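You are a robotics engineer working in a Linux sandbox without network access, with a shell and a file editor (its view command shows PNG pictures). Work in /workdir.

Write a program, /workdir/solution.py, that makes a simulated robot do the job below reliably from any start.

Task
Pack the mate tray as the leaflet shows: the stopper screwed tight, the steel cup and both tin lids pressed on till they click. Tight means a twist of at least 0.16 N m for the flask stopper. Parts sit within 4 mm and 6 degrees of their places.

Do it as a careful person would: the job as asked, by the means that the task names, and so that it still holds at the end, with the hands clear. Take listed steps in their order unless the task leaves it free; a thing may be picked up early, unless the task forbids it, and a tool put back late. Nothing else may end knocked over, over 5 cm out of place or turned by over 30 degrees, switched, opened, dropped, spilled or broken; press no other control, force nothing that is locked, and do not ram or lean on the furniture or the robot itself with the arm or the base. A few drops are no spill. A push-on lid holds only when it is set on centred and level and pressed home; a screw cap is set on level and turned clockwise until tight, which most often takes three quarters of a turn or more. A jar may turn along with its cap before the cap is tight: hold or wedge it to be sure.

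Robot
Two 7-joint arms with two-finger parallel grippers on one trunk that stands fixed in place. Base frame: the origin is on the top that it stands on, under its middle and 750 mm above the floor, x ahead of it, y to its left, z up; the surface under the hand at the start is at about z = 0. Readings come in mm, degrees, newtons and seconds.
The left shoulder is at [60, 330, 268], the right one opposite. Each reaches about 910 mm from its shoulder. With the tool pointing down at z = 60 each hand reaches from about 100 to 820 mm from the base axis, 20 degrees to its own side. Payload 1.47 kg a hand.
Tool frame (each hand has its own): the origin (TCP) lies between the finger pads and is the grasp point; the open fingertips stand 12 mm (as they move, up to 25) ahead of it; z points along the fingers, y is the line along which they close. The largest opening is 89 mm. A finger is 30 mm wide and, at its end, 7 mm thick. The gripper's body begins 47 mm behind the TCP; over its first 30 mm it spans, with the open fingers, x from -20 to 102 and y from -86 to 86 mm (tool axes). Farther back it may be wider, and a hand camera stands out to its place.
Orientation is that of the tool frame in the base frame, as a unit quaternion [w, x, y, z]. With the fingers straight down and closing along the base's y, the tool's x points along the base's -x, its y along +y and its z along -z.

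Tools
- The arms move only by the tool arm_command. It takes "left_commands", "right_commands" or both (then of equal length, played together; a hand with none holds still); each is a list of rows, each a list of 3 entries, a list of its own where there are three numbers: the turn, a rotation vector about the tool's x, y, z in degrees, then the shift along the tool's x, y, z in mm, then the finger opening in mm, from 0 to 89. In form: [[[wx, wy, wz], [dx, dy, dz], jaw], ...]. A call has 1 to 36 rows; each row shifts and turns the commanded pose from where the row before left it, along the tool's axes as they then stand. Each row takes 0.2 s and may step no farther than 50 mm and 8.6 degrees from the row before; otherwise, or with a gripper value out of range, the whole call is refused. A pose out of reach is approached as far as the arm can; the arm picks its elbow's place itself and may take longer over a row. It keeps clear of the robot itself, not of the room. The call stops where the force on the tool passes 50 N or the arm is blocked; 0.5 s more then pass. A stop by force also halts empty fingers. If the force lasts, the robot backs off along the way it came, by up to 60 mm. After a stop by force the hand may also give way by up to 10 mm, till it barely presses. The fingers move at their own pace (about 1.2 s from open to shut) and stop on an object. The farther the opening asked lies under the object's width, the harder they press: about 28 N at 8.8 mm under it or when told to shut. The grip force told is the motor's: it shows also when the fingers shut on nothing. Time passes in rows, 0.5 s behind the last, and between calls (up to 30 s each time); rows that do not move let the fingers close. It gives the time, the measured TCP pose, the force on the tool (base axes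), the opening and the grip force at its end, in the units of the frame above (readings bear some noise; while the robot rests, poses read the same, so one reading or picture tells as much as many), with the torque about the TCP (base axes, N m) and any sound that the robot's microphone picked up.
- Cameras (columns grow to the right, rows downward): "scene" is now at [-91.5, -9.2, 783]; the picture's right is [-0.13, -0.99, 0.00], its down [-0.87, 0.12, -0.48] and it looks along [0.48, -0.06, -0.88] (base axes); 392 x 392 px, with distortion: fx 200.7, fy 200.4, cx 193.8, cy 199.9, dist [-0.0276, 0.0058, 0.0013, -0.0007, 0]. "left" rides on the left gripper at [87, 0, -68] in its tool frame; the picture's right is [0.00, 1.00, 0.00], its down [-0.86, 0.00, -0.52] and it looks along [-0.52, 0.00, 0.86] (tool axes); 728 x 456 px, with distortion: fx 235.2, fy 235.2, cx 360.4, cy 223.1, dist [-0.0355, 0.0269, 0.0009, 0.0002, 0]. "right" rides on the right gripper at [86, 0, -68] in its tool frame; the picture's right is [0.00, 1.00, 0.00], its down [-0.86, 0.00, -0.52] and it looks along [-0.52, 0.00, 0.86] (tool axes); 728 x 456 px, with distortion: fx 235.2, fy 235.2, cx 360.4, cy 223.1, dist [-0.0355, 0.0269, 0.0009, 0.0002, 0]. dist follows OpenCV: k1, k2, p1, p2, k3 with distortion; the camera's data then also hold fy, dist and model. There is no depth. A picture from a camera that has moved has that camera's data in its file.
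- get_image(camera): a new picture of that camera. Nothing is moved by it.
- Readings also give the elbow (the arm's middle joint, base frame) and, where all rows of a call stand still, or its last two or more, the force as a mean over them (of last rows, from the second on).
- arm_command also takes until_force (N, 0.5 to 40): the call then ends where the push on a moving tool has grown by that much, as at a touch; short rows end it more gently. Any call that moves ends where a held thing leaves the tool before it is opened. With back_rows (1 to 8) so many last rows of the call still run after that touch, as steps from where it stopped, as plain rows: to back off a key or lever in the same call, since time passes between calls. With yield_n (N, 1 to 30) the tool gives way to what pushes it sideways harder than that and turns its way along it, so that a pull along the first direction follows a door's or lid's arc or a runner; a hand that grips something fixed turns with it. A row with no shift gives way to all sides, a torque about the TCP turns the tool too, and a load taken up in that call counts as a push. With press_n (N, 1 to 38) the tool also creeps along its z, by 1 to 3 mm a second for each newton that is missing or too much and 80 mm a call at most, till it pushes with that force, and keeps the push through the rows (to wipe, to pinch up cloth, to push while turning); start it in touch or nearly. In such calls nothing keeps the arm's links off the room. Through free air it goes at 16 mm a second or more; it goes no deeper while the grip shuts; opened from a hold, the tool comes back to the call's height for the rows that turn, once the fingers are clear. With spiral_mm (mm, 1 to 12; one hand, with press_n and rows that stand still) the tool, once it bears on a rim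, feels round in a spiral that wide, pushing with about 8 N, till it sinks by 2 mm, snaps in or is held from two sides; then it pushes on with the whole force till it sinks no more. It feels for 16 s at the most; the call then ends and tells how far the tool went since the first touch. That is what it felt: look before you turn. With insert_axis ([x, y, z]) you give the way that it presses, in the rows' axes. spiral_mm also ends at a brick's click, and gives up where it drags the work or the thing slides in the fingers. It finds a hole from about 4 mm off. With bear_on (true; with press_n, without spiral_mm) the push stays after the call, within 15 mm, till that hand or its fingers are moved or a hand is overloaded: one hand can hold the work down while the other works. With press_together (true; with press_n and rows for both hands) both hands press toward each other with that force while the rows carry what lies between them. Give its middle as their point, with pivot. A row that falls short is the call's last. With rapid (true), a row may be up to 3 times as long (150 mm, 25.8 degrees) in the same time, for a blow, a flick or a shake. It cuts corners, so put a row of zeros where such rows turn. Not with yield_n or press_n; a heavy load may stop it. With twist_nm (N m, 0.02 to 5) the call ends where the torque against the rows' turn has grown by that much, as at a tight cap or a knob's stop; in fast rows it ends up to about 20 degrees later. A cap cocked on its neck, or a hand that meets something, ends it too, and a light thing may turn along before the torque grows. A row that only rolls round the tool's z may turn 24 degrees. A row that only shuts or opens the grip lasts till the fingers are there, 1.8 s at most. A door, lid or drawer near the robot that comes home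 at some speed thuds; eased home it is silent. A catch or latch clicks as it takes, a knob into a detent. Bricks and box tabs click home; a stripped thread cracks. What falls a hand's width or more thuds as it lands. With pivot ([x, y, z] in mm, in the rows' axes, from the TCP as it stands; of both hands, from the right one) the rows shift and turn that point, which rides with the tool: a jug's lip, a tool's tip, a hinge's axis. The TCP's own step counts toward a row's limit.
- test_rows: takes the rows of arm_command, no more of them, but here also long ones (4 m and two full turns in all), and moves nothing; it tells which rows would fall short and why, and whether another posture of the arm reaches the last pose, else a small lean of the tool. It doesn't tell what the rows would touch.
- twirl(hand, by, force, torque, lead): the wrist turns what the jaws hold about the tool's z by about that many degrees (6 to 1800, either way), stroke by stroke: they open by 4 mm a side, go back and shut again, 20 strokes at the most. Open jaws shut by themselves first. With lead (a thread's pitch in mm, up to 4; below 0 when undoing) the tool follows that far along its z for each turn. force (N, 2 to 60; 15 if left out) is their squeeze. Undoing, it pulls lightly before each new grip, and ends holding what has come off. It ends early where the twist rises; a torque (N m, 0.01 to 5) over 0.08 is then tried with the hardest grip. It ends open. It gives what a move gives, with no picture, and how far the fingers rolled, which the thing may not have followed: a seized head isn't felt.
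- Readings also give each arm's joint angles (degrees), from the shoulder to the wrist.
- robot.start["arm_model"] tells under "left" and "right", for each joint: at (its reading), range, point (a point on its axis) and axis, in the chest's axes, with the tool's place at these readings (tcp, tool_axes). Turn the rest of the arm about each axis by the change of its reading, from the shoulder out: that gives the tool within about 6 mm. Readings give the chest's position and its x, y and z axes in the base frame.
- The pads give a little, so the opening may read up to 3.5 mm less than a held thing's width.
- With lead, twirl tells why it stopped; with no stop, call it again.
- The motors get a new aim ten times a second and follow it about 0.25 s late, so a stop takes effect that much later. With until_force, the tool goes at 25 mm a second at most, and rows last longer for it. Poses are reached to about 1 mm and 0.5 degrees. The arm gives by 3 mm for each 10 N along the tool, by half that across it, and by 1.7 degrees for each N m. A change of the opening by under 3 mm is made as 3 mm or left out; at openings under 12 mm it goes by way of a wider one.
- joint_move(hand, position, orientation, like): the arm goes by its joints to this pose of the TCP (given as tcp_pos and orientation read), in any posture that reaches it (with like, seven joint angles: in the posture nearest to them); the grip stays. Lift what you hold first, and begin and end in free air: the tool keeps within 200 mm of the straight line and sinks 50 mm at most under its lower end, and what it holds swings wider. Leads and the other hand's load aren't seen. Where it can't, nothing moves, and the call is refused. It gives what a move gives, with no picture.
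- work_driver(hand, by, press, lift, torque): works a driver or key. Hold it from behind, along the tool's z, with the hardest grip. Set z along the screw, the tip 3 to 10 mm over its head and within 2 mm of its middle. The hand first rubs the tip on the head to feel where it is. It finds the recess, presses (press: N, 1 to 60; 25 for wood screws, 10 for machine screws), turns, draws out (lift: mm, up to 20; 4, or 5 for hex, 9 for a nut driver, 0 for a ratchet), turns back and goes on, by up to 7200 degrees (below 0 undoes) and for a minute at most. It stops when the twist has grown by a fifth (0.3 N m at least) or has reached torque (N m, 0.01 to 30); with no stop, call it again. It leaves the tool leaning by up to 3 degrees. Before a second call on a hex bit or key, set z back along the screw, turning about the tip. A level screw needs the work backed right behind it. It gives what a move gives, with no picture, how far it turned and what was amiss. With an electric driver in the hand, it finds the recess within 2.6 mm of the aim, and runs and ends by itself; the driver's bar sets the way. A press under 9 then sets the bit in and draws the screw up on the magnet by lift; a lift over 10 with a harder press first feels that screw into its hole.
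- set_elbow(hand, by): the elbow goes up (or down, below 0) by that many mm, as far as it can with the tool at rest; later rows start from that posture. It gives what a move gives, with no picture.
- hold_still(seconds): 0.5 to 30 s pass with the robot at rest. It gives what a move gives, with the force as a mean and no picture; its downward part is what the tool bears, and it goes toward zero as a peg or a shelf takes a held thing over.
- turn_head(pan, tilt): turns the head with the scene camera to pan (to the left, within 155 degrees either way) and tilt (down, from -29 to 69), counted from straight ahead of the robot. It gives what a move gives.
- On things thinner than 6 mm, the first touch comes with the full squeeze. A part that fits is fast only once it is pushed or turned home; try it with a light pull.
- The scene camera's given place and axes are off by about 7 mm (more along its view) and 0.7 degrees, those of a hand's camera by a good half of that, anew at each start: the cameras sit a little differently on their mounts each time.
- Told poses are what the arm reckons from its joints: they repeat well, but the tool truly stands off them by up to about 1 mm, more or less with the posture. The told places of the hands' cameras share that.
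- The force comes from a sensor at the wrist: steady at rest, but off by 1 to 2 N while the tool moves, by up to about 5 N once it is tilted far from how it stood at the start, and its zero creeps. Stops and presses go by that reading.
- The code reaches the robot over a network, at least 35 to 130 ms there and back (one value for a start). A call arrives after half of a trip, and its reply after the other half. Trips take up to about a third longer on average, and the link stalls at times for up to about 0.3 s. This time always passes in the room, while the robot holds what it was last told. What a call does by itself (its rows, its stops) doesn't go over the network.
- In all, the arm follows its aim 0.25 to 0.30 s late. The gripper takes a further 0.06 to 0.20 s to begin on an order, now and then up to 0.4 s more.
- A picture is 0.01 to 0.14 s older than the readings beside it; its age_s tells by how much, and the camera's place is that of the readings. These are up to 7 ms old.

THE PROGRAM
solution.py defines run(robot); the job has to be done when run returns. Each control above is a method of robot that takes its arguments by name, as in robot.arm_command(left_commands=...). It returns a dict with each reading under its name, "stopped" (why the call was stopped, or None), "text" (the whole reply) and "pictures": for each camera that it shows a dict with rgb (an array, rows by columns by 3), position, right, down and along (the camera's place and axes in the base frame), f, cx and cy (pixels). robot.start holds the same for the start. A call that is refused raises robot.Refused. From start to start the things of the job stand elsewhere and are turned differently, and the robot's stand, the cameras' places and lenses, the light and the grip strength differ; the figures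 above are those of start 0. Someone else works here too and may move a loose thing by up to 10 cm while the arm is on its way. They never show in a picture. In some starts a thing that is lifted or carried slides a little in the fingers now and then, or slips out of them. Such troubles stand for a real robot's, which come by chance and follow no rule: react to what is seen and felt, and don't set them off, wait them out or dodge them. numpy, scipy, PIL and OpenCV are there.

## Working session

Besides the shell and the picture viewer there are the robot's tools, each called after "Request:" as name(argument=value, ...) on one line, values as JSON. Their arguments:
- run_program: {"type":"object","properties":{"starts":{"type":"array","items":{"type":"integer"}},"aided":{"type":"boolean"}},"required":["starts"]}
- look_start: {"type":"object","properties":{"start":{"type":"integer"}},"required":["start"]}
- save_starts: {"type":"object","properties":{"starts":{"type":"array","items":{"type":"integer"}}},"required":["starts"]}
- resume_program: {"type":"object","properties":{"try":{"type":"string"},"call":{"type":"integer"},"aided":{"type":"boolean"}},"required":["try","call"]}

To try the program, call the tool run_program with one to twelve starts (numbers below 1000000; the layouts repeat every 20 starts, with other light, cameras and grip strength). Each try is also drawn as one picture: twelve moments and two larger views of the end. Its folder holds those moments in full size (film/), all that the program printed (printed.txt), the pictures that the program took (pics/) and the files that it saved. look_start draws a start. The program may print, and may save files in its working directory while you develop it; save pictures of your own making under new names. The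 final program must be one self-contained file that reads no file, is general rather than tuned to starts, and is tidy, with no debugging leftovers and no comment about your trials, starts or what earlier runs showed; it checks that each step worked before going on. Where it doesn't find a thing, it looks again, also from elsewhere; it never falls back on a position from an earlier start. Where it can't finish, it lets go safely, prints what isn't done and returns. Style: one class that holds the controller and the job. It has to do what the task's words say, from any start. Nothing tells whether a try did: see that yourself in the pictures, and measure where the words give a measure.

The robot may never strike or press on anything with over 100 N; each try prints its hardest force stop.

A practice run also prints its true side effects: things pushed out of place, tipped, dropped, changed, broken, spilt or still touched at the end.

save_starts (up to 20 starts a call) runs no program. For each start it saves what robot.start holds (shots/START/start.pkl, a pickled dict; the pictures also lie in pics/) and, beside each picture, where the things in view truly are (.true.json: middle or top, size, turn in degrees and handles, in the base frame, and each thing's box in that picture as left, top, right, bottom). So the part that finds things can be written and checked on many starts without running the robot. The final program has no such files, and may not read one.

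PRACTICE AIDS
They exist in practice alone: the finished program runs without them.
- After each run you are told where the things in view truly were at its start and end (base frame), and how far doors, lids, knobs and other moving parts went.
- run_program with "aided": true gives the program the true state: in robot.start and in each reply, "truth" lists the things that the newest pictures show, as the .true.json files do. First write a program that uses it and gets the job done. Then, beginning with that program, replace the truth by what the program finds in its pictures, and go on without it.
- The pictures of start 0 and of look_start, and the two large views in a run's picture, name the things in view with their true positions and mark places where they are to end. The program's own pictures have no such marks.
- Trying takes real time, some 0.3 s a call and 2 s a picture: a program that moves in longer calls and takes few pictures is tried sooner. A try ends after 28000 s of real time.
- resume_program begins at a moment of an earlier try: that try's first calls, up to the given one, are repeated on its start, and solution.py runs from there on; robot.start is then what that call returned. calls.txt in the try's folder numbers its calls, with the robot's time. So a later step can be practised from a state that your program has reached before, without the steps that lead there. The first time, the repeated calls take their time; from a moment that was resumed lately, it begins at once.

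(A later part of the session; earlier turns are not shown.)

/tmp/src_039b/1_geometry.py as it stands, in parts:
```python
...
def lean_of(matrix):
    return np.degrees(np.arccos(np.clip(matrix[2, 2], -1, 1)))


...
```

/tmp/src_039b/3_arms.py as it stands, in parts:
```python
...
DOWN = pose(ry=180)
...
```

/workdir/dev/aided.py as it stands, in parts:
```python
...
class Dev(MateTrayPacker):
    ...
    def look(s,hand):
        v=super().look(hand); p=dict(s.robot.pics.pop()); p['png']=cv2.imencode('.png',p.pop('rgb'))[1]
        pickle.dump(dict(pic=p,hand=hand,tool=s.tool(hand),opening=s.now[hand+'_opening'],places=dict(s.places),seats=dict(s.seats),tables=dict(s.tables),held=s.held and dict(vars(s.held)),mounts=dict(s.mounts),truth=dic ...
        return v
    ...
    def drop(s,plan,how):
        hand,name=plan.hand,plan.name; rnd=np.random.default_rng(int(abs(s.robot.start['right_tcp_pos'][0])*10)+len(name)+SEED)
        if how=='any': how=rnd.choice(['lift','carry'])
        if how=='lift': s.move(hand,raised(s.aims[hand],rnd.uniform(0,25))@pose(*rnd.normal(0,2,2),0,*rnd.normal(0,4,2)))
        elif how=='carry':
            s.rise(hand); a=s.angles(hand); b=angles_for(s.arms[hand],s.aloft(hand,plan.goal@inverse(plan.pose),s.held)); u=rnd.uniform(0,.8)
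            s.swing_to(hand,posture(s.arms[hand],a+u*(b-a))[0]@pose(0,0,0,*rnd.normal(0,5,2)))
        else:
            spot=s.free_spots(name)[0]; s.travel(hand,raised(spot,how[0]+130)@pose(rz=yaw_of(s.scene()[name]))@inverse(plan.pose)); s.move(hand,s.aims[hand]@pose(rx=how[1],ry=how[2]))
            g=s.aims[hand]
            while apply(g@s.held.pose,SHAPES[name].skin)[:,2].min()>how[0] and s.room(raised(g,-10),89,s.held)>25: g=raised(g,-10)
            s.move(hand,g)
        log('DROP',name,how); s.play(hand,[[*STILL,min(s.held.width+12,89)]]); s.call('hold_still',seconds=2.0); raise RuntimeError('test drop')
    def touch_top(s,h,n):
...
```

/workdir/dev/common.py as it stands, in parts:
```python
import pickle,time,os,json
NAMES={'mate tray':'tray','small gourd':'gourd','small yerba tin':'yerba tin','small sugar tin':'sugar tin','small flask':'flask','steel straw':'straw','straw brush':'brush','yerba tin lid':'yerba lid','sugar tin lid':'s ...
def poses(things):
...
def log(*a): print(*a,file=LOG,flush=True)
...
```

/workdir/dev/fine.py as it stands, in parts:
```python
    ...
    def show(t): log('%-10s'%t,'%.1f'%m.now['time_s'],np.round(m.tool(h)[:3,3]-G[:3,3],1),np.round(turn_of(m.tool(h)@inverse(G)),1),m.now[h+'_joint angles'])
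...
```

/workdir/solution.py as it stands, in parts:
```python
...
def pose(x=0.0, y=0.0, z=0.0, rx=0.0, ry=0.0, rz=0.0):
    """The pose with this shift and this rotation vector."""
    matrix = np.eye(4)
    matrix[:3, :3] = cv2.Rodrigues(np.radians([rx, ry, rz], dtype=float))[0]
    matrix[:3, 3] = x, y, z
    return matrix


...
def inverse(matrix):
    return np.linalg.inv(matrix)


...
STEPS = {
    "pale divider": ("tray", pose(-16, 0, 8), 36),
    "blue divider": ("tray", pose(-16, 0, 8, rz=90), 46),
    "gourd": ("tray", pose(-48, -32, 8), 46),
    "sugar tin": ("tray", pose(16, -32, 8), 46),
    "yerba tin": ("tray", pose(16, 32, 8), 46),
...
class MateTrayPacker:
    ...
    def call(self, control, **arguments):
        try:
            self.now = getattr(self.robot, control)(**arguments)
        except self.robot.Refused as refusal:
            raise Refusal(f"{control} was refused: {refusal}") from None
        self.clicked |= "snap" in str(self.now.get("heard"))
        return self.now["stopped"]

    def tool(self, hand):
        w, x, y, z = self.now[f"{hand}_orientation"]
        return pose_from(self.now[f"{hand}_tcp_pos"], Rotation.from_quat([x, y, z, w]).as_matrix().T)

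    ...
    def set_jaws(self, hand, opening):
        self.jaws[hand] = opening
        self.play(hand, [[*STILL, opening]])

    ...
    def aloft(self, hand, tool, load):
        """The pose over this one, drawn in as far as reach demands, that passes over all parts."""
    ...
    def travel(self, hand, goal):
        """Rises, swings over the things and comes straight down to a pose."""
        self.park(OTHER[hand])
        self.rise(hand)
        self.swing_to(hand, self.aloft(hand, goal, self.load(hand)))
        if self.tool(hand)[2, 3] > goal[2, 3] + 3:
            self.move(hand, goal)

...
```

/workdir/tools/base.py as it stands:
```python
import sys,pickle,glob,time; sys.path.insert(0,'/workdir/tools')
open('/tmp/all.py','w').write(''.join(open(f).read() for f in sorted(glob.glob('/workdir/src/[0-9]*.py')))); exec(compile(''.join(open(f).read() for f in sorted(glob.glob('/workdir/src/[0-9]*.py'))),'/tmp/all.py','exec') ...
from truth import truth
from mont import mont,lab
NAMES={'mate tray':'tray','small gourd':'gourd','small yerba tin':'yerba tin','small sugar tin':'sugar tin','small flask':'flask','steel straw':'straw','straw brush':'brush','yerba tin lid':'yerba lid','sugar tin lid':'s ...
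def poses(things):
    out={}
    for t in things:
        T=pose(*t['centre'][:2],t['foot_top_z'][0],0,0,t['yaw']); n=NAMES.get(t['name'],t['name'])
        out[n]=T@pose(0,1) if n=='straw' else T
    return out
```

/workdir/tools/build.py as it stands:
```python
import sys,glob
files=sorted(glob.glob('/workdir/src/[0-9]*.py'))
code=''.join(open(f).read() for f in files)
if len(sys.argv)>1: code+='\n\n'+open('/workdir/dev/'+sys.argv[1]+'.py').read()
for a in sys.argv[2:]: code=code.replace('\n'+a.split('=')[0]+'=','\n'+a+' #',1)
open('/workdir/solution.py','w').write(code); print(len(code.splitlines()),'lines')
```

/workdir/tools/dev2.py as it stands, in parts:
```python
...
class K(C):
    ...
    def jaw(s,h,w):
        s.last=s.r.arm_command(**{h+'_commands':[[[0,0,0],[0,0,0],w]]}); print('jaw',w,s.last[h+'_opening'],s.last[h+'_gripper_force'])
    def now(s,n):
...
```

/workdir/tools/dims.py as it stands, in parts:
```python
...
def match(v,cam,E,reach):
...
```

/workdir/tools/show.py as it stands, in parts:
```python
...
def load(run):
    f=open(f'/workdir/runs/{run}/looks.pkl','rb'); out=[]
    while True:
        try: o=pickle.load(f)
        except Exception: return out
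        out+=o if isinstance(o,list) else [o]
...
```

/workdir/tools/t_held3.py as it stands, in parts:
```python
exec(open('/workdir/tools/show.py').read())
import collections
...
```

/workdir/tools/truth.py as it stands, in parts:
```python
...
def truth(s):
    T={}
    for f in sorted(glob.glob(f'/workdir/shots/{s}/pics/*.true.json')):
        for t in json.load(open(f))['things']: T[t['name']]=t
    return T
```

View /workdir/runs/039_start92/film.png

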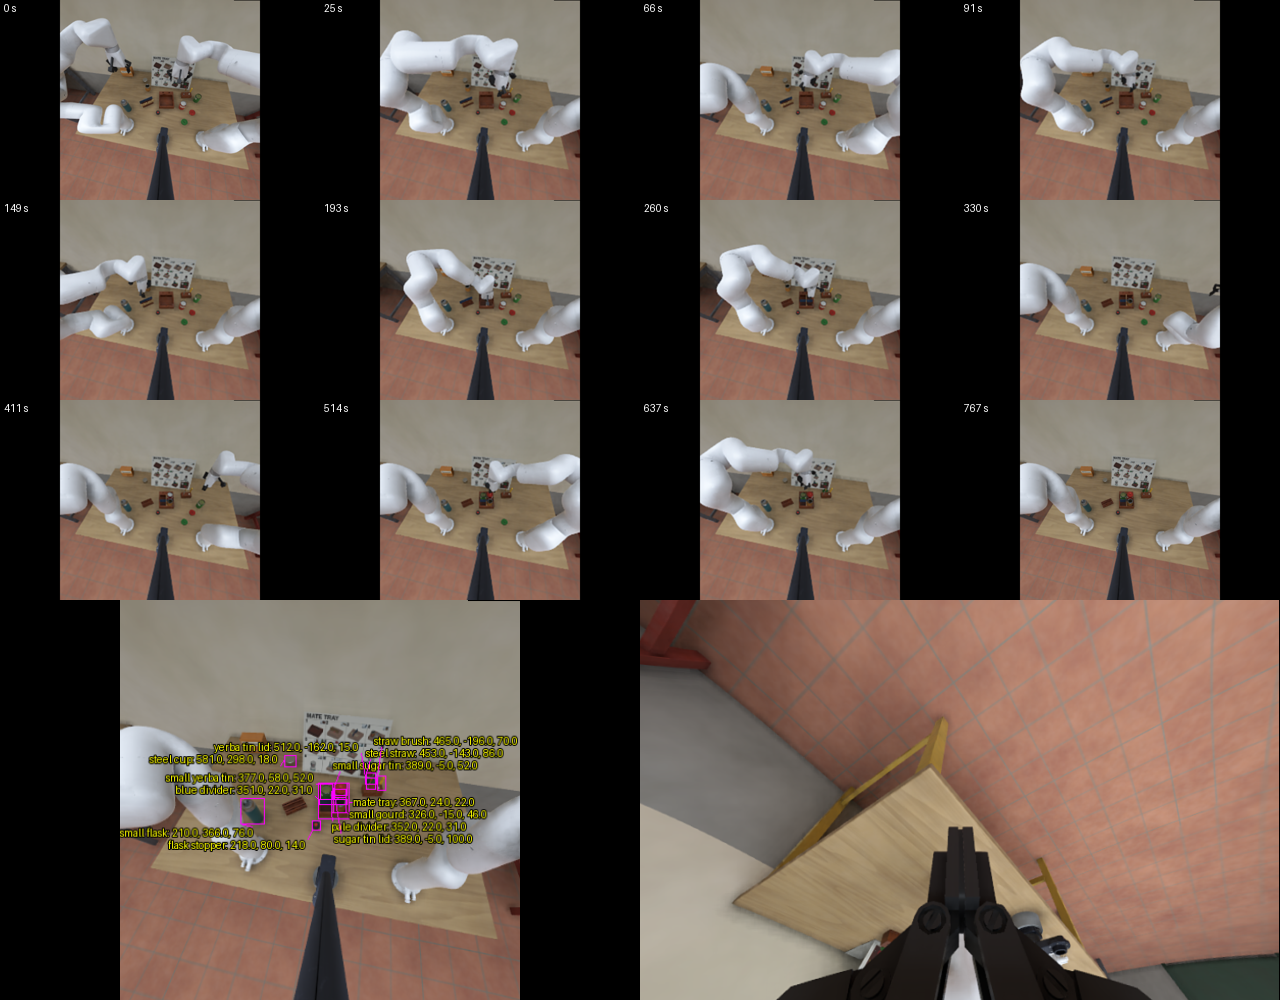

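```bash
cd /workdir; for r in runs/020_* runs/022_* runs/026_* runs/029_* runs/039_*; do n=$(grep -ac "held thing left" $r/log.txt); echo -n "$(basename $r):$(grep -a 'TROUBLE.*held thing left' $r/log.txt | sed -E 's/TROUBLE (.*) the (left|right) (hand|arm).*(row [0-9]+|stopped \().*/\1[\4]/' | tr '\n' ',') "; done | fold -w 200; echo; grep -a -B6 -A3 "TROUBLE" runs/039_start97/log.txt | head -40 | cut -c1-220
```

```text
020_start20: 020_start21: 020_start22: 020_start23: 020_start24:blue divider[row 4], 020_start25: 020_start26: 020_start27: 020_start28: 020_start29: 020_start30: 020_start31: 022_start32: 022_start33
:yerba tin[row 5], 022_start34: 022_start35: 022_start36: 022_start37: 022_start38: 022_start39: 022_start41: 022_start42: 022_start43: 022_start46: 026_start60: 026_start61: 026_start62: 026_start63:
 026_start64: 026_start65: 026_start66: 026_start67: 026_start68: 026_start69: 026_start70: 026_start71: 029_start62: 029_start63: 029_start64:blue divider[row 5], 029_start65: 029_start66: 029_start6
7: 029_start68:sugar tin[row 5],flask[row 5], 029_start69: 029_start70:blue divider[row 5],straw[stopped (], 029_start71: 029_start72: 029_start73:cup[row 5], 039_start88:pale divider[row 6],pale divi
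der[stopped (],pale divider[row 5],yerba tin[row 5], 039_start89: 039_start90:cup[row 5], 039_start91: 039_start92:yerba tin[row 4],yerba lid[stopped (], 039_start93:sugar tin[row 5], 039_start94: 039
_start95:pale divider[row 5],yerba lid[row 29], 039_start96:sugar tin[row 5], 039_start97: 039_start98:sugar lid[row 4],flask[row 5], 039_start99:flask[row 5], 
   #142 294.7 joint l   [105.5, 121.5, 143.1] F [-0.7, 0.1, 0.0] Tz -0.01 o 75.6   [91, -48, 1, 170, -15, 63, -66]
   #143 297.8 arm_c l 12 {'until_force': 5} [104.5, 121.7, 83.5] F [-0.8, 0.2, 0.0] Tz -0.03 o 75.6   
  measure gourd look 34 moved [0.2, 0.2, -0.0, 0.0, 0.0, 0.0] seen 168 share 0.70 vs truth ([-0.7, 0.3, 0.0], 0)
   #146 301.3 arm_c l 1  [104.4, 121.5, 83.8] F [-0.7, 0.2, 0.5] Tz -0.03 o 48.1   
   #147 303.8 arm_c l 5  [105.3, 120.9, 143.5] F [-0.4, 0.0, -0.5] Tz 0.0 o 48.1   
   #148 305.4 arm_c l 5  [105.1, 121.2, 284.1] F [-0.5, 0.2, -0.6] Tz -0.02 o 48.1   
TROUBLE gourd the left hand has no free way
KEEP recover148 call 148
   #149 308.1 joint l   [105.1, 121.1, 283.8] F [-0.4, 0.3, -0.6] Tz -0.02 o 48.1   [90, -52, 3, 149, -12, 88, -73]
   #150 308.9 arm_c l 1  [105.1, 121.1, 283.8] F [-0.4, 0.2, -0.7] Tz -0.02 o 48.1   
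TROUBLE gourd the left hand has no free way
KEEP recover150 call 150
   #151 311.5 joint l   [105.0, 121.0, 283.8] F [-0.4, 0.2, -0.6] Tz -0.02 o 48.1   [89, -52, 3, 149, -12, 88, -73]
   #152 312.4 arm_c l 1  [105.1, 121.0, 283.8] F [-0.5, 0.2, -0.6] Tz -0.02 o 48.1   
TROUBLE gourd the left hand has no free way
KEEP recover152 call 152
   #153 314.9 joint l   [105.3, 121.1, 283.8] F [-0.6, 0.2, -0.6] Tz -0.02 o 48.1   [88, -52, 4, 149, -11, 88, -74]
   #154 315.8 arm_c l 1  [105.1, 121.0, 283.8] F [-0.5, 0.4, -0.7] Tz -0.02 o 48.1   
TROUBLE gourd the left hand has no free way
KEEP recover154 call 154
   #155 318.4 joint l   [105.1, 121.0, 283.8] F [-0.6, 0.2, -0.7] Tz -0.02 o 48.1   [87, -52, 5, 149, -11, 87, -75]
   #156 319.3 arm_c l 1  [105.1, 121.0, 283.8] F [-0.6, 0.3, -0.6] Tz -0.02 o 48.1   
TROUBLE gourd the left hand has no free way
KEEP recover156 call 156
   #157 321.8 joint l   [105.1, 121.0, 283.8] F [-0.5, 0.1, -0.7] Tz -0.01 o 48.1   [86, -52, 5, 149, -10, 87, -75]
   #158 322.7 arm_c l 1  [105.1, 121.0, 283.8] F [-0.5, 0.2, -0.7] Tz -0.02 o 48.1   
TROUBLE gourd the left hand has no free way
   #159 325.3 joint l   [105.1, 121.0, 283.8] F [-0.5, 0.1, -0.7] Tz -0.02 o 48.1   [86, -52, 5, 149, -10, 87, -75]
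   #160 326.1 arm_c l 1  [105.1, 121.0, 283.8] F [-0.5, 0.1, -0.7] Tz -0.02 o 48.1   
TROUBLE gourd the left hand has no free way
END packed 2 cpu 75 MB 310
```

```bash
cd /workdir; grep -a -n -A14 "PLAN flask" runs/039_start99/log.txt | cut -c1-220 | head -60; grep -a -A32 "PLAN flask" runs/039_start99/log.txt | tail -18 | cut -c1-220
```

```text
414:  PLAN flask left cost 0.6 lean 0 grip 0 [354. 250.   0.]
415-   #430 731.5 arm_c l 2  [319.5, -28.4, 224.8] F [-0.6, -0.5, -0.4] Tz 0.0 o 0.0   
416-   #431 733.9 joint l   [354.3, 249.0, 225.3] F [-0.6, -0.5, -0.4] Tz 0.0 o 0.0   [16, -33, -1, 147, 0, 66, -119]
417-  measure flask look 86 moved [0.7, -1.4, -0.0, -0.0, -0.0, 0.0] seen 194 share 0.70 vs truth ([0.1, 0.8, 0.0], 0)
418-   #434 737.1 arm_c l 7 {'until_force': 5} [354.9, 247.7, 192.3] F [-0.4, -0.2, -0.1] Tz 0.01 o 81.6   
419-  measure flask look 87 moved [-0.2, -0.1, -0.0, -0.0, -0.0, 0.0] seen 204 share 0.75 vs truth ([-0.1, 0.7, 0.0], 0)
420-   #437 739.0 joint l   [354.9, 247.8, 192.6] F [-0.5, -0.3, -0.2] Tz 0.01 o 81.6   [16, -30, -1, 151, 0, 60, -119]
421-   #438 742.0 arm_c l 12 {'until_force': 5} [355.2, 248.0, 131.8] F [-0.7, 0.0, -0.2] Tz 0.01 o 81.6   
422-  measure flask look 88 moved [0.0, 0.3, -0.0, -0.0, -0.0, -0.0] seen 204 share 0.81 vs truth ([-0.1, 0.9, 0.0], 0)
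423-   #441 745.3 arm_c l 1  [355.2, 247.9, 132.1] F [-0.2, -0.2, -0.2] Tz 0.03 o 57.7   
424-   #442 746.9 arm_c l 5  [354.6, 248.3, 192.2] F [-0.7, -0.1, -2.8] Tz 0.01 o 57.7   
425-  SLIDE flask [-149.5  169.5  245.9] tilt 90 call 443
426-   #443 748.6 arm_c l 5  [355.0, 247.5, 331.7] F [-0.4, 0.0, -0.3] Tz 0.02 o 22.9 stopped in row 5 (left hand): the held thing left the tool {'heard': 'thud, thud'} 
427-TROUBLE flask the left hand fell short: stopped in row 5 (left hand): the held thing left the tool; the commanded pose is now the measured one
428-KEEP recover443 call 443
  SLIDE flask [-225.    54.7    0.6] tilt 90 call 444
   #444 749.4 joint l   [355.0, 246.6, 332.2] F [-0.9, -0.4, -0.1] Tz 0.02 o 0.0   [18, -34, -2, 130, -1, 84, -119]
  SLIDE flask [-198.6   85.2  540.6] tilt 138 call 445
   #445 750.2 arm_c l 1  [355.0, 246.7, 332.1] F [-0.8, -0.4, 0.1] Tz 0.01 o 0.0   
  SHIFT flask [542.0, 870.0, -512.0] 108.0 -> [630.0, 1437.0, -721.0] 14.0 tilt 90
   #446 751.6 arm_c l 1  [355.0, 246.7, 332.1] F [-0.8, -0.4, 0.0] Tz 0.01 o 29.9  {'heard': 'thud, thud, thud'} 
  SHIFT flask [630.0, 1437.0, -721.0] 14.0 -> [640.0, 1436.0, -721.0] 19.0 tilt 90
   #447 754.7 joint l   [355.6, 246.5, 224.6] F [-0.7, -0.5, -0.4] Tz 0.01 o 29.9   [15, -32, 1, 147, 0, 66, 0]
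   #450 759.0 joint l   [355.5, 246.3, 224.9] F [-0.9, -0.3, -0.5] Tz 0.01 o 29.9   [16, -32, -1, 147, 0, 65, -120]
   #453 765.6 joint l   [355.6, 246.7, 224.7] F [-0.8, -0.5, 0.1] Tz -0.01 o 29.9   [16, -32, 0, 147, 0, 65, 120]
  find flask standing look 91 []
  find flask fallen look 91 []
  find result flask False False
  measure tray look 91 moved [0.1, -0.0, 0.0, -0.0, 0.0, 0.1] seen 300 share 0.99 vs truth ([0.1, 0.9, 0.0], 0)
  measure block look 91 moved [1.8, -0.3, 0.0, 0.0, -0.0, -0.2] seen 78 share 0.76 vs truth ([-0.2, -0.4, 0.0], -1)
  measure stand look 91 moved [0.3, 0.7, 0.0, -0.0, 0.0, 0.2] seen 1323 share 0.88 vs truth ([0.0, 0.1, -0.0], 0)
  measure stopper look 91 moved [0.3, -0.8, 0.0, -0.0, -0.0, 0.0] seen 264 share 0.89 vs truth ([-0.0, 0.1, 0.0], 0)
  measure cup look 91 moved [0.3, 0.4, -0.0, -0.0, -0.0, 0.0] seen 156 share 0.83 vs truth ([0.4, 0.6, -0.0], 0)
```

```bash
cd /workdir; for r in runs/020_* runs/022_* runs/026_* runs/029_* runs/039_*; do if grep -aq "held thing left" $r/log.txt; then echo "## $r"; grep -a -B4 -A1 "^   #.*held thing left" $r/log.txt | grep -av "measure\|KEEP\|TROUBLE" | sed -E 's/\[[-0-9]+, [-0-9]+, [-0-9]+, [-0-9]+, [-0-9]+, [-0-9]+, [-0-9]+\]//; s/Tz [-0-9.]+//; s/: the held thing left the tool//; s/^ +//' | cut -c1-150; fi; done
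```

```text
## runs/020_start21
#178 270.5 arm_c l 2  [304.5, -108.5, 94.4] F [2.4, 0.8, 0.0]  o 4.0   
short by 33.2 blue divider
#179 272.1 arm_c l 5  [303.8, -109.1, 254.4] F [0.2, 0.4, -0.1]  o 4.0   
#180 275.6 joint l   [461.8, 579.3, 296.8] F [-0.1, 0.2, 0.0]  o 0.0 stopped (left hand) {'heard': 'thud, thud'} 
Traceback (most recent call last):
## runs/020_start24
#87 147.0 arm_c l 13 {'until_force': 5} [403.1, 293.2, 59.9] F [0.1, -0.2, -0.1]  o 22.0   
#90 149.6 arm_c l 1  [403.0, 293.2, 59.8] F [0.2, 0.0, -0.1]  o 3.8   
#91 151.2 arm_c l 5  [402.9, 293.4, 119.7] F [0.0, -0.3, -0.4]  o 3.8   
#92 152.6 arm_c l 4  [403.0, 293.4, 243.7] F [0.2, 0.0, -0.3]  o 0.0 stopped in row 4 (left hand)  
## runs/020_start26
short by 33.7 pale divider
#125 193.6 arm_c r 5  [318.0, -215.5, 253.2] F [0.6, -0.1, -0.4]  o 4.1   
#126 196.1 joint r   [286.5, -608.9, 304.6] F [0.1, -0.4, -0.4]  o 4.1   
#127 197.8 joint r   [52.6, -729.9, 322.8] F [-14.4, 0.1, 0.1]  o 0.0 stopped (right hand) {'heard': 'thud'} 
Traceback (most recent call last):
## runs/022_start33
#307 519.8 arm_c r 13 {'until_force': 5} [480.8, -224.4, 80.1] F [0.5, 0.0, 0.2]  o 80.0   
#310 523.0 arm_c r 1  [480.7, -224.4, 80.4] F [0.2, 0.0, 0.2]  o 56.3   
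SHIFT yerba lid [392.0, -225.0, 14.0] -89.0 -> [357.0, -202.0, 14.0] -92.0 tilt 0
#311 524.7 arm_c r 5  [480.7, -225.4, 140.2] F [0.5, 0.2, -0.1]  o 40.3 stopped in row 5 (right hand)  
## runs/029_start64
#107 218.1 joint l   [404.7, 293.2, 118.8] F [-0.1, 0.1, 0.2]  o 22.0   
#108 221.1 arm_c l 12 {'until_force': 5} [405.4, 293.5, 59.1] F [-0.3, 0.2, 0.2]  o 22.0   
#111 223.8 arm_c l 1  [405.3, 293.5, 58.9] F [-0.3, 0.2, 0.0]  o 4.0   
#112 225.5 arm_c l 5  [404.8, 293.5, 118.9] F [-0.1, 0.2, 0.0]  o 0.0 stopped in row 5 (left hand)  
## runs/029_start68
#183 365.3 joint r   [354.9, -294.3, 140.3] F [0.0, 0.2, 0.2]  o 80.3   
#184 368.3 arm_c r 12 {'until_force': 5} [355.7, -294.3, 79.5] F [-0.2, 0.3, 0.2]  o 80.3   
#187 371.5 arm_c r 1  [355.8, -294.3, 79.7] F [0.1, 0.4, 0.4]  o 56.3   
#188 372.9 arm_c r 5  [355.5, -294.4, 133.8] F [0.0, 0.2, 0.3]  o 21.1 stopped in row 5 (right hand)  
--
#355 642.5 joint l   [478.0, 8.5, 192.5] F [0.5, -0.3, 0.1]  o 82.6   
#356 645.5 arm_c l 12 {'until_force': 5} [477.7, 8.7, 131.7] F [0.3, -0.3, 0.3]  o 82.6   
#359 648.6 arm_c l 1  [477.9, 8.9, 132.1] F [0.5, 0.0, 0.5]  o 57.3   
#360 650.1 arm_c l 5  [477.6, 8.6, 189.5] F [0.6, -0.2, 0.2]  o 28.8 stopped in row 5 (left hand)  
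## runs/029_start70
#235 418.6 joint l   [259.0, 62.3, 119.5] F [0.0, -0.1, 0.4]  o 22.0   
#236 421.7 arm_c l 12 {'until_force': 5} [259.2, 62.5, 59.0] F [0.3, 0.0, 0.5]  o 22.0   
#239 424.7 arm_c l 1  [259.2, 62.5, 58.9] F [0.4, -0.1, 0.4]  o 4.0   
#240 426.4 arm_c l 5  [259.4, 62.3, 119.2] F [0.4, 0.0, 0.2]  o 0.0 stopped in row 5 (left hand)  
--
#785 1329.2 arm_c r 1  [304.5, -231.7, 305.5] F [-0.3, -0.2, -0.1]  o 11.5   
SLIDE straw [164.1 -81.2 236.4] tilt 90 call 786
#786 1333.0 joint r   [322.0, -287.2, 307.5] F [-0.3, -0.1, 0.7]  o 0.0 stopped (right hand) {'heard': 'thud'} 
## runs/029_start73
#435 804.5 joint l   [541.6, 252.5, 96.1] F [-0.2, 0.0, 0.1]  o 80.0   
#436 807.5 arm_c l 12 {'until_force': 5} [541.5, 252.7, 36.0] F [-0.2, 0.1, -0.3]  o 80.0   
#439 810.5 arm_c l 1  [541.5, 252.8, 36.2] F [-0.1, 0.0, -0.1]  o 54.1   
#440 812.0 arm_c l 5  [540.8, 252.6, 87.0] F [-0.6, 0.1, 0.1]  o 23.7 stopped in row 5 (left hand)  
## runs/039_start88
#75 182.3 joint r   [210.5, 249.4, 120.5] F [-0.2, -0.7, 0.0]  o 22.4   
#76 185.5 arm_c r 12 {'until_force': 5} [210.0, 249.3, 61.3] F [0.0, -0.6, 0.1]  o 22.4   
#79 188.3 arm_c r 1  [209.9, 249.1, 61.3] F [-0.3, -0.5, 0.0]  o 4.0   
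#80 190.7 arm_c r 6  [210.5, 249.6, 121.2] F [-0.1, -0.9, -0.1]  o 0.0 stopped in row 6 (right hand)  
#81 191.5 joint r   [210.4, 249.5, 121.1] F [-0.3, -0.7, -0.1]  o 0.0 stopped (right hand)  
--
#115 256.6 joint l   [210.9, 248.5, 122.8] F [0.3, 0.3, 1.2]  o 22.0   
#116 259.8 arm_c l 13 {'until_force': 5} [210.6, 247.8, 61.6] F [0.4, 0.4, 1.0]  o 22.0   
#119 262.8 arm_c l 1  [210.6, 247.9, 61.7] F [0.4, 0.4, 1.0]  o 4.0   
#120 264.3 arm_c l 6  [210.3, 247.5, 109.3] F [0.5, 0.7, 0.9]  o 0.0 stopped in row 5 (left hand)  
--
#286 568.9 joint l   [254.2, 78.9, 140.1] F [-0.2, 0.9, 1.0]  o 79.6   
#287 572.0 arm_c l 12 {'until_force': 5} [254.6, 78.8, 80.4] F [-0.1, 0.5, 1.0]  o 79.6   
#290 575.3 arm_c l 1  [254.7, 78.7, 80.7] F [-0.4, 0.8, 1.4]  o 56.4   
#291 577.1 arm_c l 5  [254.4, 79.2, 140.4] F [-0.4, 0.7, 1.0]  o 28.8 stopped in row 5 (left hand)  
## runs/039_start90
#466 871.7 arm_c l 1  [417.6, -22.7, 36.7] F [0.3, -0.6, 0.2]  o 54.8   
#467 873.5 arm_c l 5  [417.1, -22.1, 96.4] F [0.3, -0.1, -0.7]  o 54.8   
SLIDE cup [ 24.   87.7 193.3] tilt 0 call 468
#468 875.2 arm_c l 5  [416.6, -21.9, 229.7] F [0.5, -0.4, -0.8]  o 5.1 stopped in row 5 (left hand) {'heard': 'thud'} 
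## runs/039_start92
#200 397.1 arm_c r 1  [426.1, -274.1, 79.8] F [-0.1, 0.0, 0.4]  o 56.4   
#201 398.8 arm_c r 5  [426.3, -274.1, 140.1] F [-0.1, 0.1, -1.3]  o 56.4   
SLIDE yerba tin [ -5.  -93.5 196.3] tilt 5 call 202
#202 400.4 arm_c r 4  [425.7, -273.8, 280.0] F [-0.6, -0.2, 0.4]  o 38.7 stopped in row 4 (right hand) {'heard': 'thud'} 
--
#289 551.5 arm_c l 1  [177.1, -169.7, 40.4] F [0.3, 0.4, -0.5]  o 15.9   
#290 553.1 arm_c l 5  [177.0, -169.1, 100.1] F [0.2, 0.7, -0.8]  o 15.9   
#291 554.8 arm_c l 5  [176.9, -168.4, 240.4] F [0.5, 0.3, -0.7]  o 15.6   
SLIDE yerba lid [-169.3  231.9  192.3] tilt 108 call 292
#292 556.3 joint l   [343.8, -18.5, 244.7] F [7.4, 4.1, -0.3]  o 0.0 stopped (left hand) {'heard': 'thud'} 
## runs/039_start93
#183 350.1 joint r   [506.5, -482.3, 140.2] F [-0.2, -0.4, -0.1]  o 80.0   
#184 353.1 arm_c r 12 {'until_force': 5} [506.5, -482.5, 79.9] F [-0.2, -0.1, 0.3]  o 80.0   
#187 356.3 arm_c r 1  [506.6, -482.6, 80.3] F [0.1, -0.3, 0.0]  o 56.5   
#188 357.8 arm_c r 5  [506.1, -482.6, 139.6] F [0.1, -0.4, -0.4]  o 35.3 stopped in row 5 (right hand)  
## runs/039_start95
#72 172.4 joint r   [164.9, 175.5, 119.2] F [0.2, -0.1, 0.3]  o 21.6   
#73 175.4 arm_c r 12 {'until_force': 5} [165.1, 175.6, 59.2] F [-0.1, 0.0, 0.2]  o 21.6   
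#76 178.2 arm_c r 1  [165.0, 175.7, 59.5] F [0.0, 0.0, 0.2]  o 4.0   
#77 179.8 arm_c r 5  [164.8, 175.3, 119.6] F [0.2, -0.1, -0.1]  o 0.0 stopped in row 5 (right hand)  
--
#335 629.4 joint l   [197.3, -100.6, 244.8] F [0.1, 0.3, -0.2]  o 16.0   
#336 631.2 joint l   [202.4, -73.5, 242.4] F [-0.3, 1.1, -0.3]  o 16.0   
held yerba lid look 73 moved [0.1, 0.0, 0.2, -0.0, -0.0, 0.0] True vs truth ([0.7, -0.7, -0.1], 0)
SLIDE yerba lid [13.   3.8 56. ] tilt 0 call 339
#339 638.7 arm_c l 34 {'until_force': 5} [202.5, -73.2, 101.0] F [0.0, 0.5, 0.1]  o 0.0 stopped in row 29 (left hand)  
## runs/039_start96
#387 642.6 arm_c l 1  [226.0, -265.1, 82.8] F [0.0, -0.5, 0.4]  o 56.9   
#388 644.2 arm_c l 5  [226.5, -265.0, 142.6] F [0.0, -0.7, -1.9]  o 56.9   
SHIFT yerba tin [148.0, -103.0, 44.0] 4.0 -> [145.0, -89.0, 44.0] 1.0 tilt 0
SLIDE sugar tin [-142.8   62.6  163.2] tilt 90 call 389
#389 645.8 arm_c l 5  [217.7, -231.9, 262.0] F [0.5, -0.7, 0.2]  o 8.4 stopped in row 5 (left hand) {'heard': 'thud'} 
## runs/039_start98
#234 450.3 arm_c l 1  [200.9, -262.1, 42.5] F [-0.1, -0.7, 0.2]  o 15.7   
#235 452.7 arm_c l 5  [200.7, -262.3, 102.7] F [-0.6, -0.7, 0.1]  o 15.7   
SLIDE sugar lid [ 34.3  21.8 153.3] tilt 0 call 236
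#236 454.1 arm_c l 5  [193.9, -235.2, 199.6] F [-0.7, -0.9, 0.2]  o 0.0 stopped in row 4 (left hand)  
--
#399 743.3 arm_c l 1  [591.1, 223.5, 132.4] F [0.2, -0.4, 0.1]  o 58.0   
#400 745.0 arm_c l 5  [591.2, 224.0, 193.0] F [-0.1, -0.6, -2.5]  o 58.0   
SLIDE flask [ 12.3 114.5 225.8] tilt 90 call 401
#401 746.8 arm_c l 5  [591.2, 224.3, 310.5] F [-0.2, -0.4, -0.1]  o 0.0 stopped in row 5 (left hand) {'heard': 'thud'} 
## runs/039_start99
#441 745.3 arm_c l 1  [355.2, 247.9, 132.1] F [-0.2, -0.2, -0.2]  o 57.7   
#442 746.9 arm_c l 5  [354.6, 248.3, 192.2] F [-0.7, -0.1, -2.8]  o 57.7   
SLIDE flask [-149.5  169.5  245.9] tilt 90 call 443
#443 748.6 arm_c l 5  [355.0, 247.5, 331.7] F [-0.4, 0.0, -0.3]  o 22.9 stopped in row 5 (left hand) {'heard': 'thud, thud'} 
```

```bash
cd /workdir; cat > /tmp/kick.py <<'E'
exec(open('/workdir/tools/show.py').read())
import re,glob
BACK={'gourd':'small gourd','yerba tin':'small yerba tin','sugar tin':'small sugar tin','flask':'small flask','straw':'steel straw','brush':'straw brush','yerba lid':'yerba tin lid','sugar lid':'sugar tin lid','stopper':'flask stopper','cup':'steel cup'}
for r in ['029_start64','029_start68','029_start70','029_start73']+['039_start%d'%i for i in (88,90,92,93,95,96,98,99)]:
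    L=load(r); txt=open(f'runs/{r}/log.txt',errors='ignore').read().split('\n'); last=None
    for i,l in enumerate(txt):
        m=re.match(r'  (measure|held) .* look (\d+)',l)
        if m: last=int(m[2])
        m=re.match(r'TROUBLE (.*) the (left|right) hand fell.*held thing left',l)
        if m:
            n=BACK.get(m[1],m[1]); a=L[last]; b=L[min(last+3,len(L)-1)]
            d=np.subtract(b['truth'][n]['centre'],a['truth'][n]['centre'])
            print(r,m[1],'shift in tool axes',np.round(a['tool'][:3,:3].T@d),'tilt',b['truth'][n]['tilt'],'| tool tilt %.0f'%lean_of(a['tool']@DOWN), re.findall(r'\[.*?\]',txt[i-1])[0])
E
python /tmp/kick.py
```

```text
029_start64 blue divider shift in tool axes [-8. -0. -0.] tilt 0 | tool tilt 0 [404.8, 293.5, 118.9]
029_start68 sugar tin shift in tool axes [-0. -1.  0.] tilt 0 | tool tilt 0 [355.5, -294.4, 133.8]
029_start68 flask shift in tool axes [ 1.  1. -0.] tilt 0 | tool tilt 0 [477.6, 8.6, 189.5]
029_start70 blue divider shift in tool axes [ 0.  1. -0.] tilt 1 | tool tilt 0 [259.4, 62.3, 119.2]
029_start73 cup shift in tool axes [ -4. -22.   0.] tilt 0 | tool tilt 0 [540.8, 252.6, 87.0]
039_start88 pale divider shift in tool axes [ 2. -1. -1.] tilt 1 | tool tilt 15 [210.5, 249.6, 121.2]
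039_start88 pale divider shift in tool axes [0. 0. 0.] tilt 0 | tool tilt 25 [210.3, 247.5, 109.3]
039_start88 yerba tin shift in tool axes [-1.  1. -0.] tilt 0 | tool tilt 0 [254.4, 79.2, 140.4]
039_start90 cup shift in tool axes [24. 87. -0.] tilt 0 | tool tilt 0 [416.6, -21.9, 229.7]
039_start92 yerba tin shift in tool axes [ -2. -67.   0.] tilt 0 | tool tilt 0 [425.7, -273.8, 280.0]
039_start93 sugar tin shift in tool axes [ 0.  3. -0.] tilt 0 | tool tilt 0 [506.1, -482.6, 139.6]
039_start95 pale divider shift in tool axes [ 5. -0. -0.] tilt 0 | tool tilt 0 [164.8, 175.3, 119.6]
039_start95 yerba lid shift in tool axes [ 50.   3. 194.] tilt 0 | tool tilt 15 [202.5, -73.2, 101.0]
039_start96 sugar tin shift in tool axes [-89.  67.  -9.] tilt 90 | tool tilt 15 [217.7, -231.9, 262.0]
039_start98 sugar lid shift in tool axes [-6. -6.  1.] tilt 0 | tool tilt 15 [193.9, -235.2, 199.6]
039_start98 flask shift in tool axes [ 12. 115.  47.] tilt 90 | tool tilt 0 [591.2, 224.3, 310.5]
039_start99 flask shift in tool axes [-1039.   639.   800.] tilt 90 | tool tilt 0 [355.0, 247.5, 331.7]
```

```bash
cd /workdir; cat > dev/kick.py <<'E'
exec(open('/workdir/dev/aided.py').read())
UNDER=3
def holds(s,hand,width):
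    s.set_jaws(hand,max(width-UNDER,0)); log('grip',s.now[hand+'_opening'],s.now[hand+'_gripper_force']); s.t0=dict(s.robot.truth[BACK.get(s.step,s.step)]); return True
def recover(s,name):
    h=s.attempt[0]
    for i in range(5):
        t=s.robot.truth[BACK.get(name,name)]; print(s.now['time_s'],np.round(s.tool(h)[:3,:3].T@np.subtract(t['centre'],s.t0['centre'])),t['tilt'],s.now.get('heard'),'tool z',s.tool(h)[2,3]); s.call('hold_still',seconds=0.5)
    raise Exception('stop')
def stow(s,name):
    s.travel(s.held.hand,s.aloft(s.held.hand,s.places['tray']@pose(z=150)@DOWN if 0 else s.places[STEPS[name][0]]@s.held.seat@inverse(s.held.pose),s.held)); raise Exception('no slip')
Dev.holds=holds; Dev.recover=recover; Dev.stow=stow
E
python tools/build.py kick UNDER=3; sed -i "s/^UNDER=3 #3/UNDER=3; RESUME='039'/" solution.py; tail -14 solution.py | head -4; for s in 90:cup 92:"yerba tin" 96:"sugar tin" 98:flask 99:flask; do grep -a "KEEP ${s#*:} " runs/039_start${s%%:*}/log.txt; done
```

```text
1941 lines


exec(open('/workdir/dev/aided.py').read())
UNDER=3; RESUME='039'
KEEP cup call 451
KEEP yerba tin call 188
KEEP sugar tin call 371
KEEP flask call 384
KEEP flask call 429
```

Request:
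resume_program(try="039_start99", call=429, aided=true)

```text
start 99: the program ran to its end; ended at 754 s after 19 calls; force stops 0; side effects: none; picture: runs/040_start99/film.png
truly, at the start (base frame, mm): mate tray middle [349.0, -53.0, 22.0], turned 78.0 degrees; pale divider middle [242.0, 297.0, 29.0], turned -89.0 degrees; blue divider middle [282.0, 297.0, 29.0], turned -89.0 degrees; small gourd middle [541.0, 441.0, 38.0], turned 123.0 degrees; small yerba tin middle [177.0, 100.0, 44.0], turned -167.0 degrees; small sugar tin middle [295.0, -214.0, 44.0], turned -19.0 degrees; small flask middle [355.0, 248.0, 76.0], turned -39.0 degrees; steel straw middle [453.0, -230.0, 86.0], turned -88.0 degrees; straw brush middle [456.0, -284.0, 70.0], turned -88.0 degrees; yerba tin lid middle [90.0, -118.0, 14.0], turned 82.0 degrees; sugar tin lid middle [278.0, 105.0, 14.0], turned 144.0 degrees; flask stopper middle [476.0, 323.0, 14.0], turned -55.0 degrees; steel cup middle [81.0, 85.0, 18.0], turned 101.0 degrees; leaflet middle [598.0, 28.0, 133.0], turned -90.0 degrees; drilled block middle [455.0, -257.0, 20.0], turned -88.0 degrees; divider stand middle [262.0, 297.0, 9.0], turned -89.0 degrees
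truly, at the end (base frame, mm): mate tray middle [348.0, -54.0, 22.0], turned 78.0 degrees; pale divider middle [344.0, -69.0, 31.0], turned 78.0 degrees; small gourd middle [369.0, -108.0, 46.0], turned 126.0 degrees; small yerba tin middle [320.0, -31.0, 52.0], turned -102.0 degrees; small sugar tin middle [383.0, -45.0, 52.0], turned -99.0 degrees; small flask middle [83.0, 615.0, 29.0], turned 142.0 degrees; steel straw middle [453.0, -230.0, 86.0], turned -88.0 degrees; straw brush middle [456.0, -284.0, 70.0], turned -88.0 degrees; yerba tin lid middle [320.0, -31.0, 100.0], turned 84.0 degrees; sugar tin lid middle [383.0, -45.0, 100.0], turned 164.0 degrees; flask stopper middle [495.0, 329.0, 14.0], turned -52.0 degrees; steel cup middle [81.0, 85.0, 18.0], turned 101.0 degrees; divider stand middle [261.0, 296.0, 9.0], turned -88.0 degrees; leaflet middle [598.0, 28.0, 133.0], turned -90.0 degrees
flask : the left hand fell short: stopped in row 5 (left hand): the held thing left the tool; the 
749.1 [-113.   -3.   27.] 73 thud tool z 333.4
750.1 [-98. 201.  47.] 90 None tool z 333.2
751.2 [-82. 329.  46.] 90 None tool z 333.2
752.2 [-72. 411.  46.] 90 None tool z 333.3
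753.3 [-67. 449.  46.] 90 None tool z 333.2
ERR flask Exception('stop')
```

Request:
resume_program(try="039_start92", call=188, aided=true)

```text
start 92: the program ran to its end; ended at 406 s after 19 calls; force stops 0; side effects: none; picture: runs/041_start92/film.png
truly, at the start (base frame, mm): mate tray middle [367.0, 24.0, 22.0], turned 10.0 degrees; pale divider middle [293.0, 195.0, 29.0], turned -53.0 degrees; blue divider middle [325.0, 219.0, 29.0], turned -53.0 degrees; small gourd middle [466.0, 235.0, 38.0], turned -40.0 degrees; small yerba tin middle [426.0, -274.0, 44.0], turned -173.0 degrees; small sugar tin middle [320.0, -134.0, 44.0], turned 83.0 degrees; small flask middle [210.0, 366.0, 76.0], turned -91.0 degrees; steel straw middle [454.0, -143.0, 86.0], turned -78.0 degrees; straw brush middle [466.0, -196.0, 70.0], turned -78.0 degrees; yerba tin lid middle [177.0, -167.0, 14.0], turned 149.0 degrees; sugar tin lid middle [281.0, -237.0, 14.0], turned -37.0 degrees; flask stopper middle [218.0, 80.0, 14.0], turned -153.0 degrees; steel cup middle [581.0, 298.0, 18.0], turned -118.0 degrees; drilled block middle [460.0, -169.0, 20.0], turned -78.0 degrees; leaflet middle [638.0, 10.0, 133.0], turned -88.0 degrees; divider stand middle [309.0, 207.0, 9.0], turned -53.0 degrees
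truly, at the end (base frame, mm): mate tray middle [367.0, 24.0, 22.0], turned 10.0 degrees; pale divider middle [351.0, 21.0, 31.0], turned -170.0 degrees; blue divider middle [351.0, 22.0, 31.0], turned -80.0 degrees; small gourd middle [326.0, -15.0, 46.0], turned -76.0 degrees; small yerba tin middle [391.0, -327.0, 29.0], turned 144.0 degrees; small sugar tin middle [389.0, -5.0, 52.0], turned 11.0 degrees; small flask middle [210.0, 366.0, 76.0], turned -91.0 degrees; steel straw middle [454.0, -143.0, 86.0], turned -78.0 degrees; straw brush middle [466.0, -196.0, 70.0], turned -78.0 degrees; yerba tin lid middle [177.0, -167.0, 14.0], turned 149.0 degrees; sugar tin lid middle [281.0, -237.0, 14.0], turned -37.0 degrees; flask stopper middle [218.0, 80.0, 14.0], turned -153.0 degrees; steel cup middle [581.0, 298.0, 18.0], turned -118.0 degrees; drilled block middle [460.0, -169.0, 20.0], turned -78.0 degrees; leaflet middle [638.0, 10.0, 133.0], turned -88.0 degrees
yerba tin : the right hand fell short: stopped in row 4 (right hand): the held thing left the tool; th
399.8 [-31. -47.  15.] 91 thud tool z 280.3
401.0 [-35. -53.  15.] 90 None tool z 280.2
402.1 [-35. -53.  15.] 90 None tool z 280.2
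403.3 [-35. -53.  15.] 90 None tool z 280.2
404.4 [-35. -53.  15.] 90 None tool z 280.2
ERR yerba tin Exception('stop')
```

Request:
resume_program(try="039_start98", call=384, aided=true)

```text
start 98: the program ran to its end; ended at 753 s after 22 calls; force stops 0; side effects: none; picture: runs/042_start98/film.png
truly, at the start (base frame, mm): mate tray middle [179.0, -59.0, 22.0], turned 85.0 degrees; pale divider middle [227.0, 150.0, 29.0], turned -96.0 degrees; blue divider middle [266.0, 146.0, 29.0], turned -96.0 degrees; small gourd middle [405.0, 279.0, 38.0], turned -155.0 degrees; small yerba tin middle [191.0, -370.0, 44.0], turned -174.0 degrees; small sugar tin middle [348.0, -293.0, 44.0], turned 121.0 degrees; small flask middle [591.0, 223.0, 76.0], turned -140.0 degrees; steel straw middle [434.0, -233.0, 86.0], turned -75.0 degrees; straw brush middle [448.0, -285.0, 70.0], turned -75.0 degrees; yerba tin lid middle [431.0, -463.0, 14.0], turned 75.0 degrees; sugar tin lid middle [199.0, -263.0, 14.0], turned 95.0 degrees; flask stopper middle [338.0, 17.0, 14.0], turned 44.0 degrees; steel cup middle [403.0, -98.0, 18.0], turned 75.0 degrees; drilled block middle [442.0, -259.0, 20.0], turned -75.0 degrees; leaflet middle [610.0, -74.0, 133.0], turned -93.0 degrees; divider stand middle [246.0, 148.0, 9.0], turned -96.0 degrees
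truly, at the end (base frame, mm): mate tray middle [178.0, -59.0, 22.0], turned 85.0 degrees; pale divider middle [177.0, -75.0, 31.0], turned -95.0 degrees; blue divider middle [177.0, -75.0, 31.0], turned 175.0 degrees; small gourd middle [207.0, -110.0, 46.0], turned -160.0 degrees; small yerba tin middle [147.0, -40.0, 52.0], turned 86.0 degrees; small sugar tin middle [212.0, -45.0, 52.0], turned 82.0 degrees; small flask middle [455.0, 256.0, 29.0], turned -104.0 degrees; steel straw middle [434.0, -233.0, 86.0], turned -75.0 degrees; straw brush middle [448.0, -285.0, 70.0], turned -75.0 degrees; yerba tin lid middle [147.0, -40.0, 100.0], turned 162.0 degrees; sugar tin lid middle [212.0, -45.0, 100.0], turned 101.0 degrees; flask stopper middle [338.0, 17.0, 14.0], turned 44.0 degrees; steel cup middle [403.0, -98.0, 18.0], turned 75.0 degrees; cracker box middle [655.0, 430.0, 53.0], turned -83.0 degrees; leaflet middle [610.0, -74.0, 133.0], turned -93.0 degrees
flask : the left hand fell short: stopped in row 5 (left hand): the held thing left the tool; the 
747.5 [ 39. 134.  47.] 90 thud tool z 308.0
748.6 [ 39. 134.  47.] 90 None tool z 308.3
749.7 [ 39. 134.  47.] 90 None tool z 308.3
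750.8 [ 39. 134.  47.] 90 None tool z 308.3
751.9 [ 39. 134.  47.] 90 None tool z 308.3
ERR flask Exception('stop')
```

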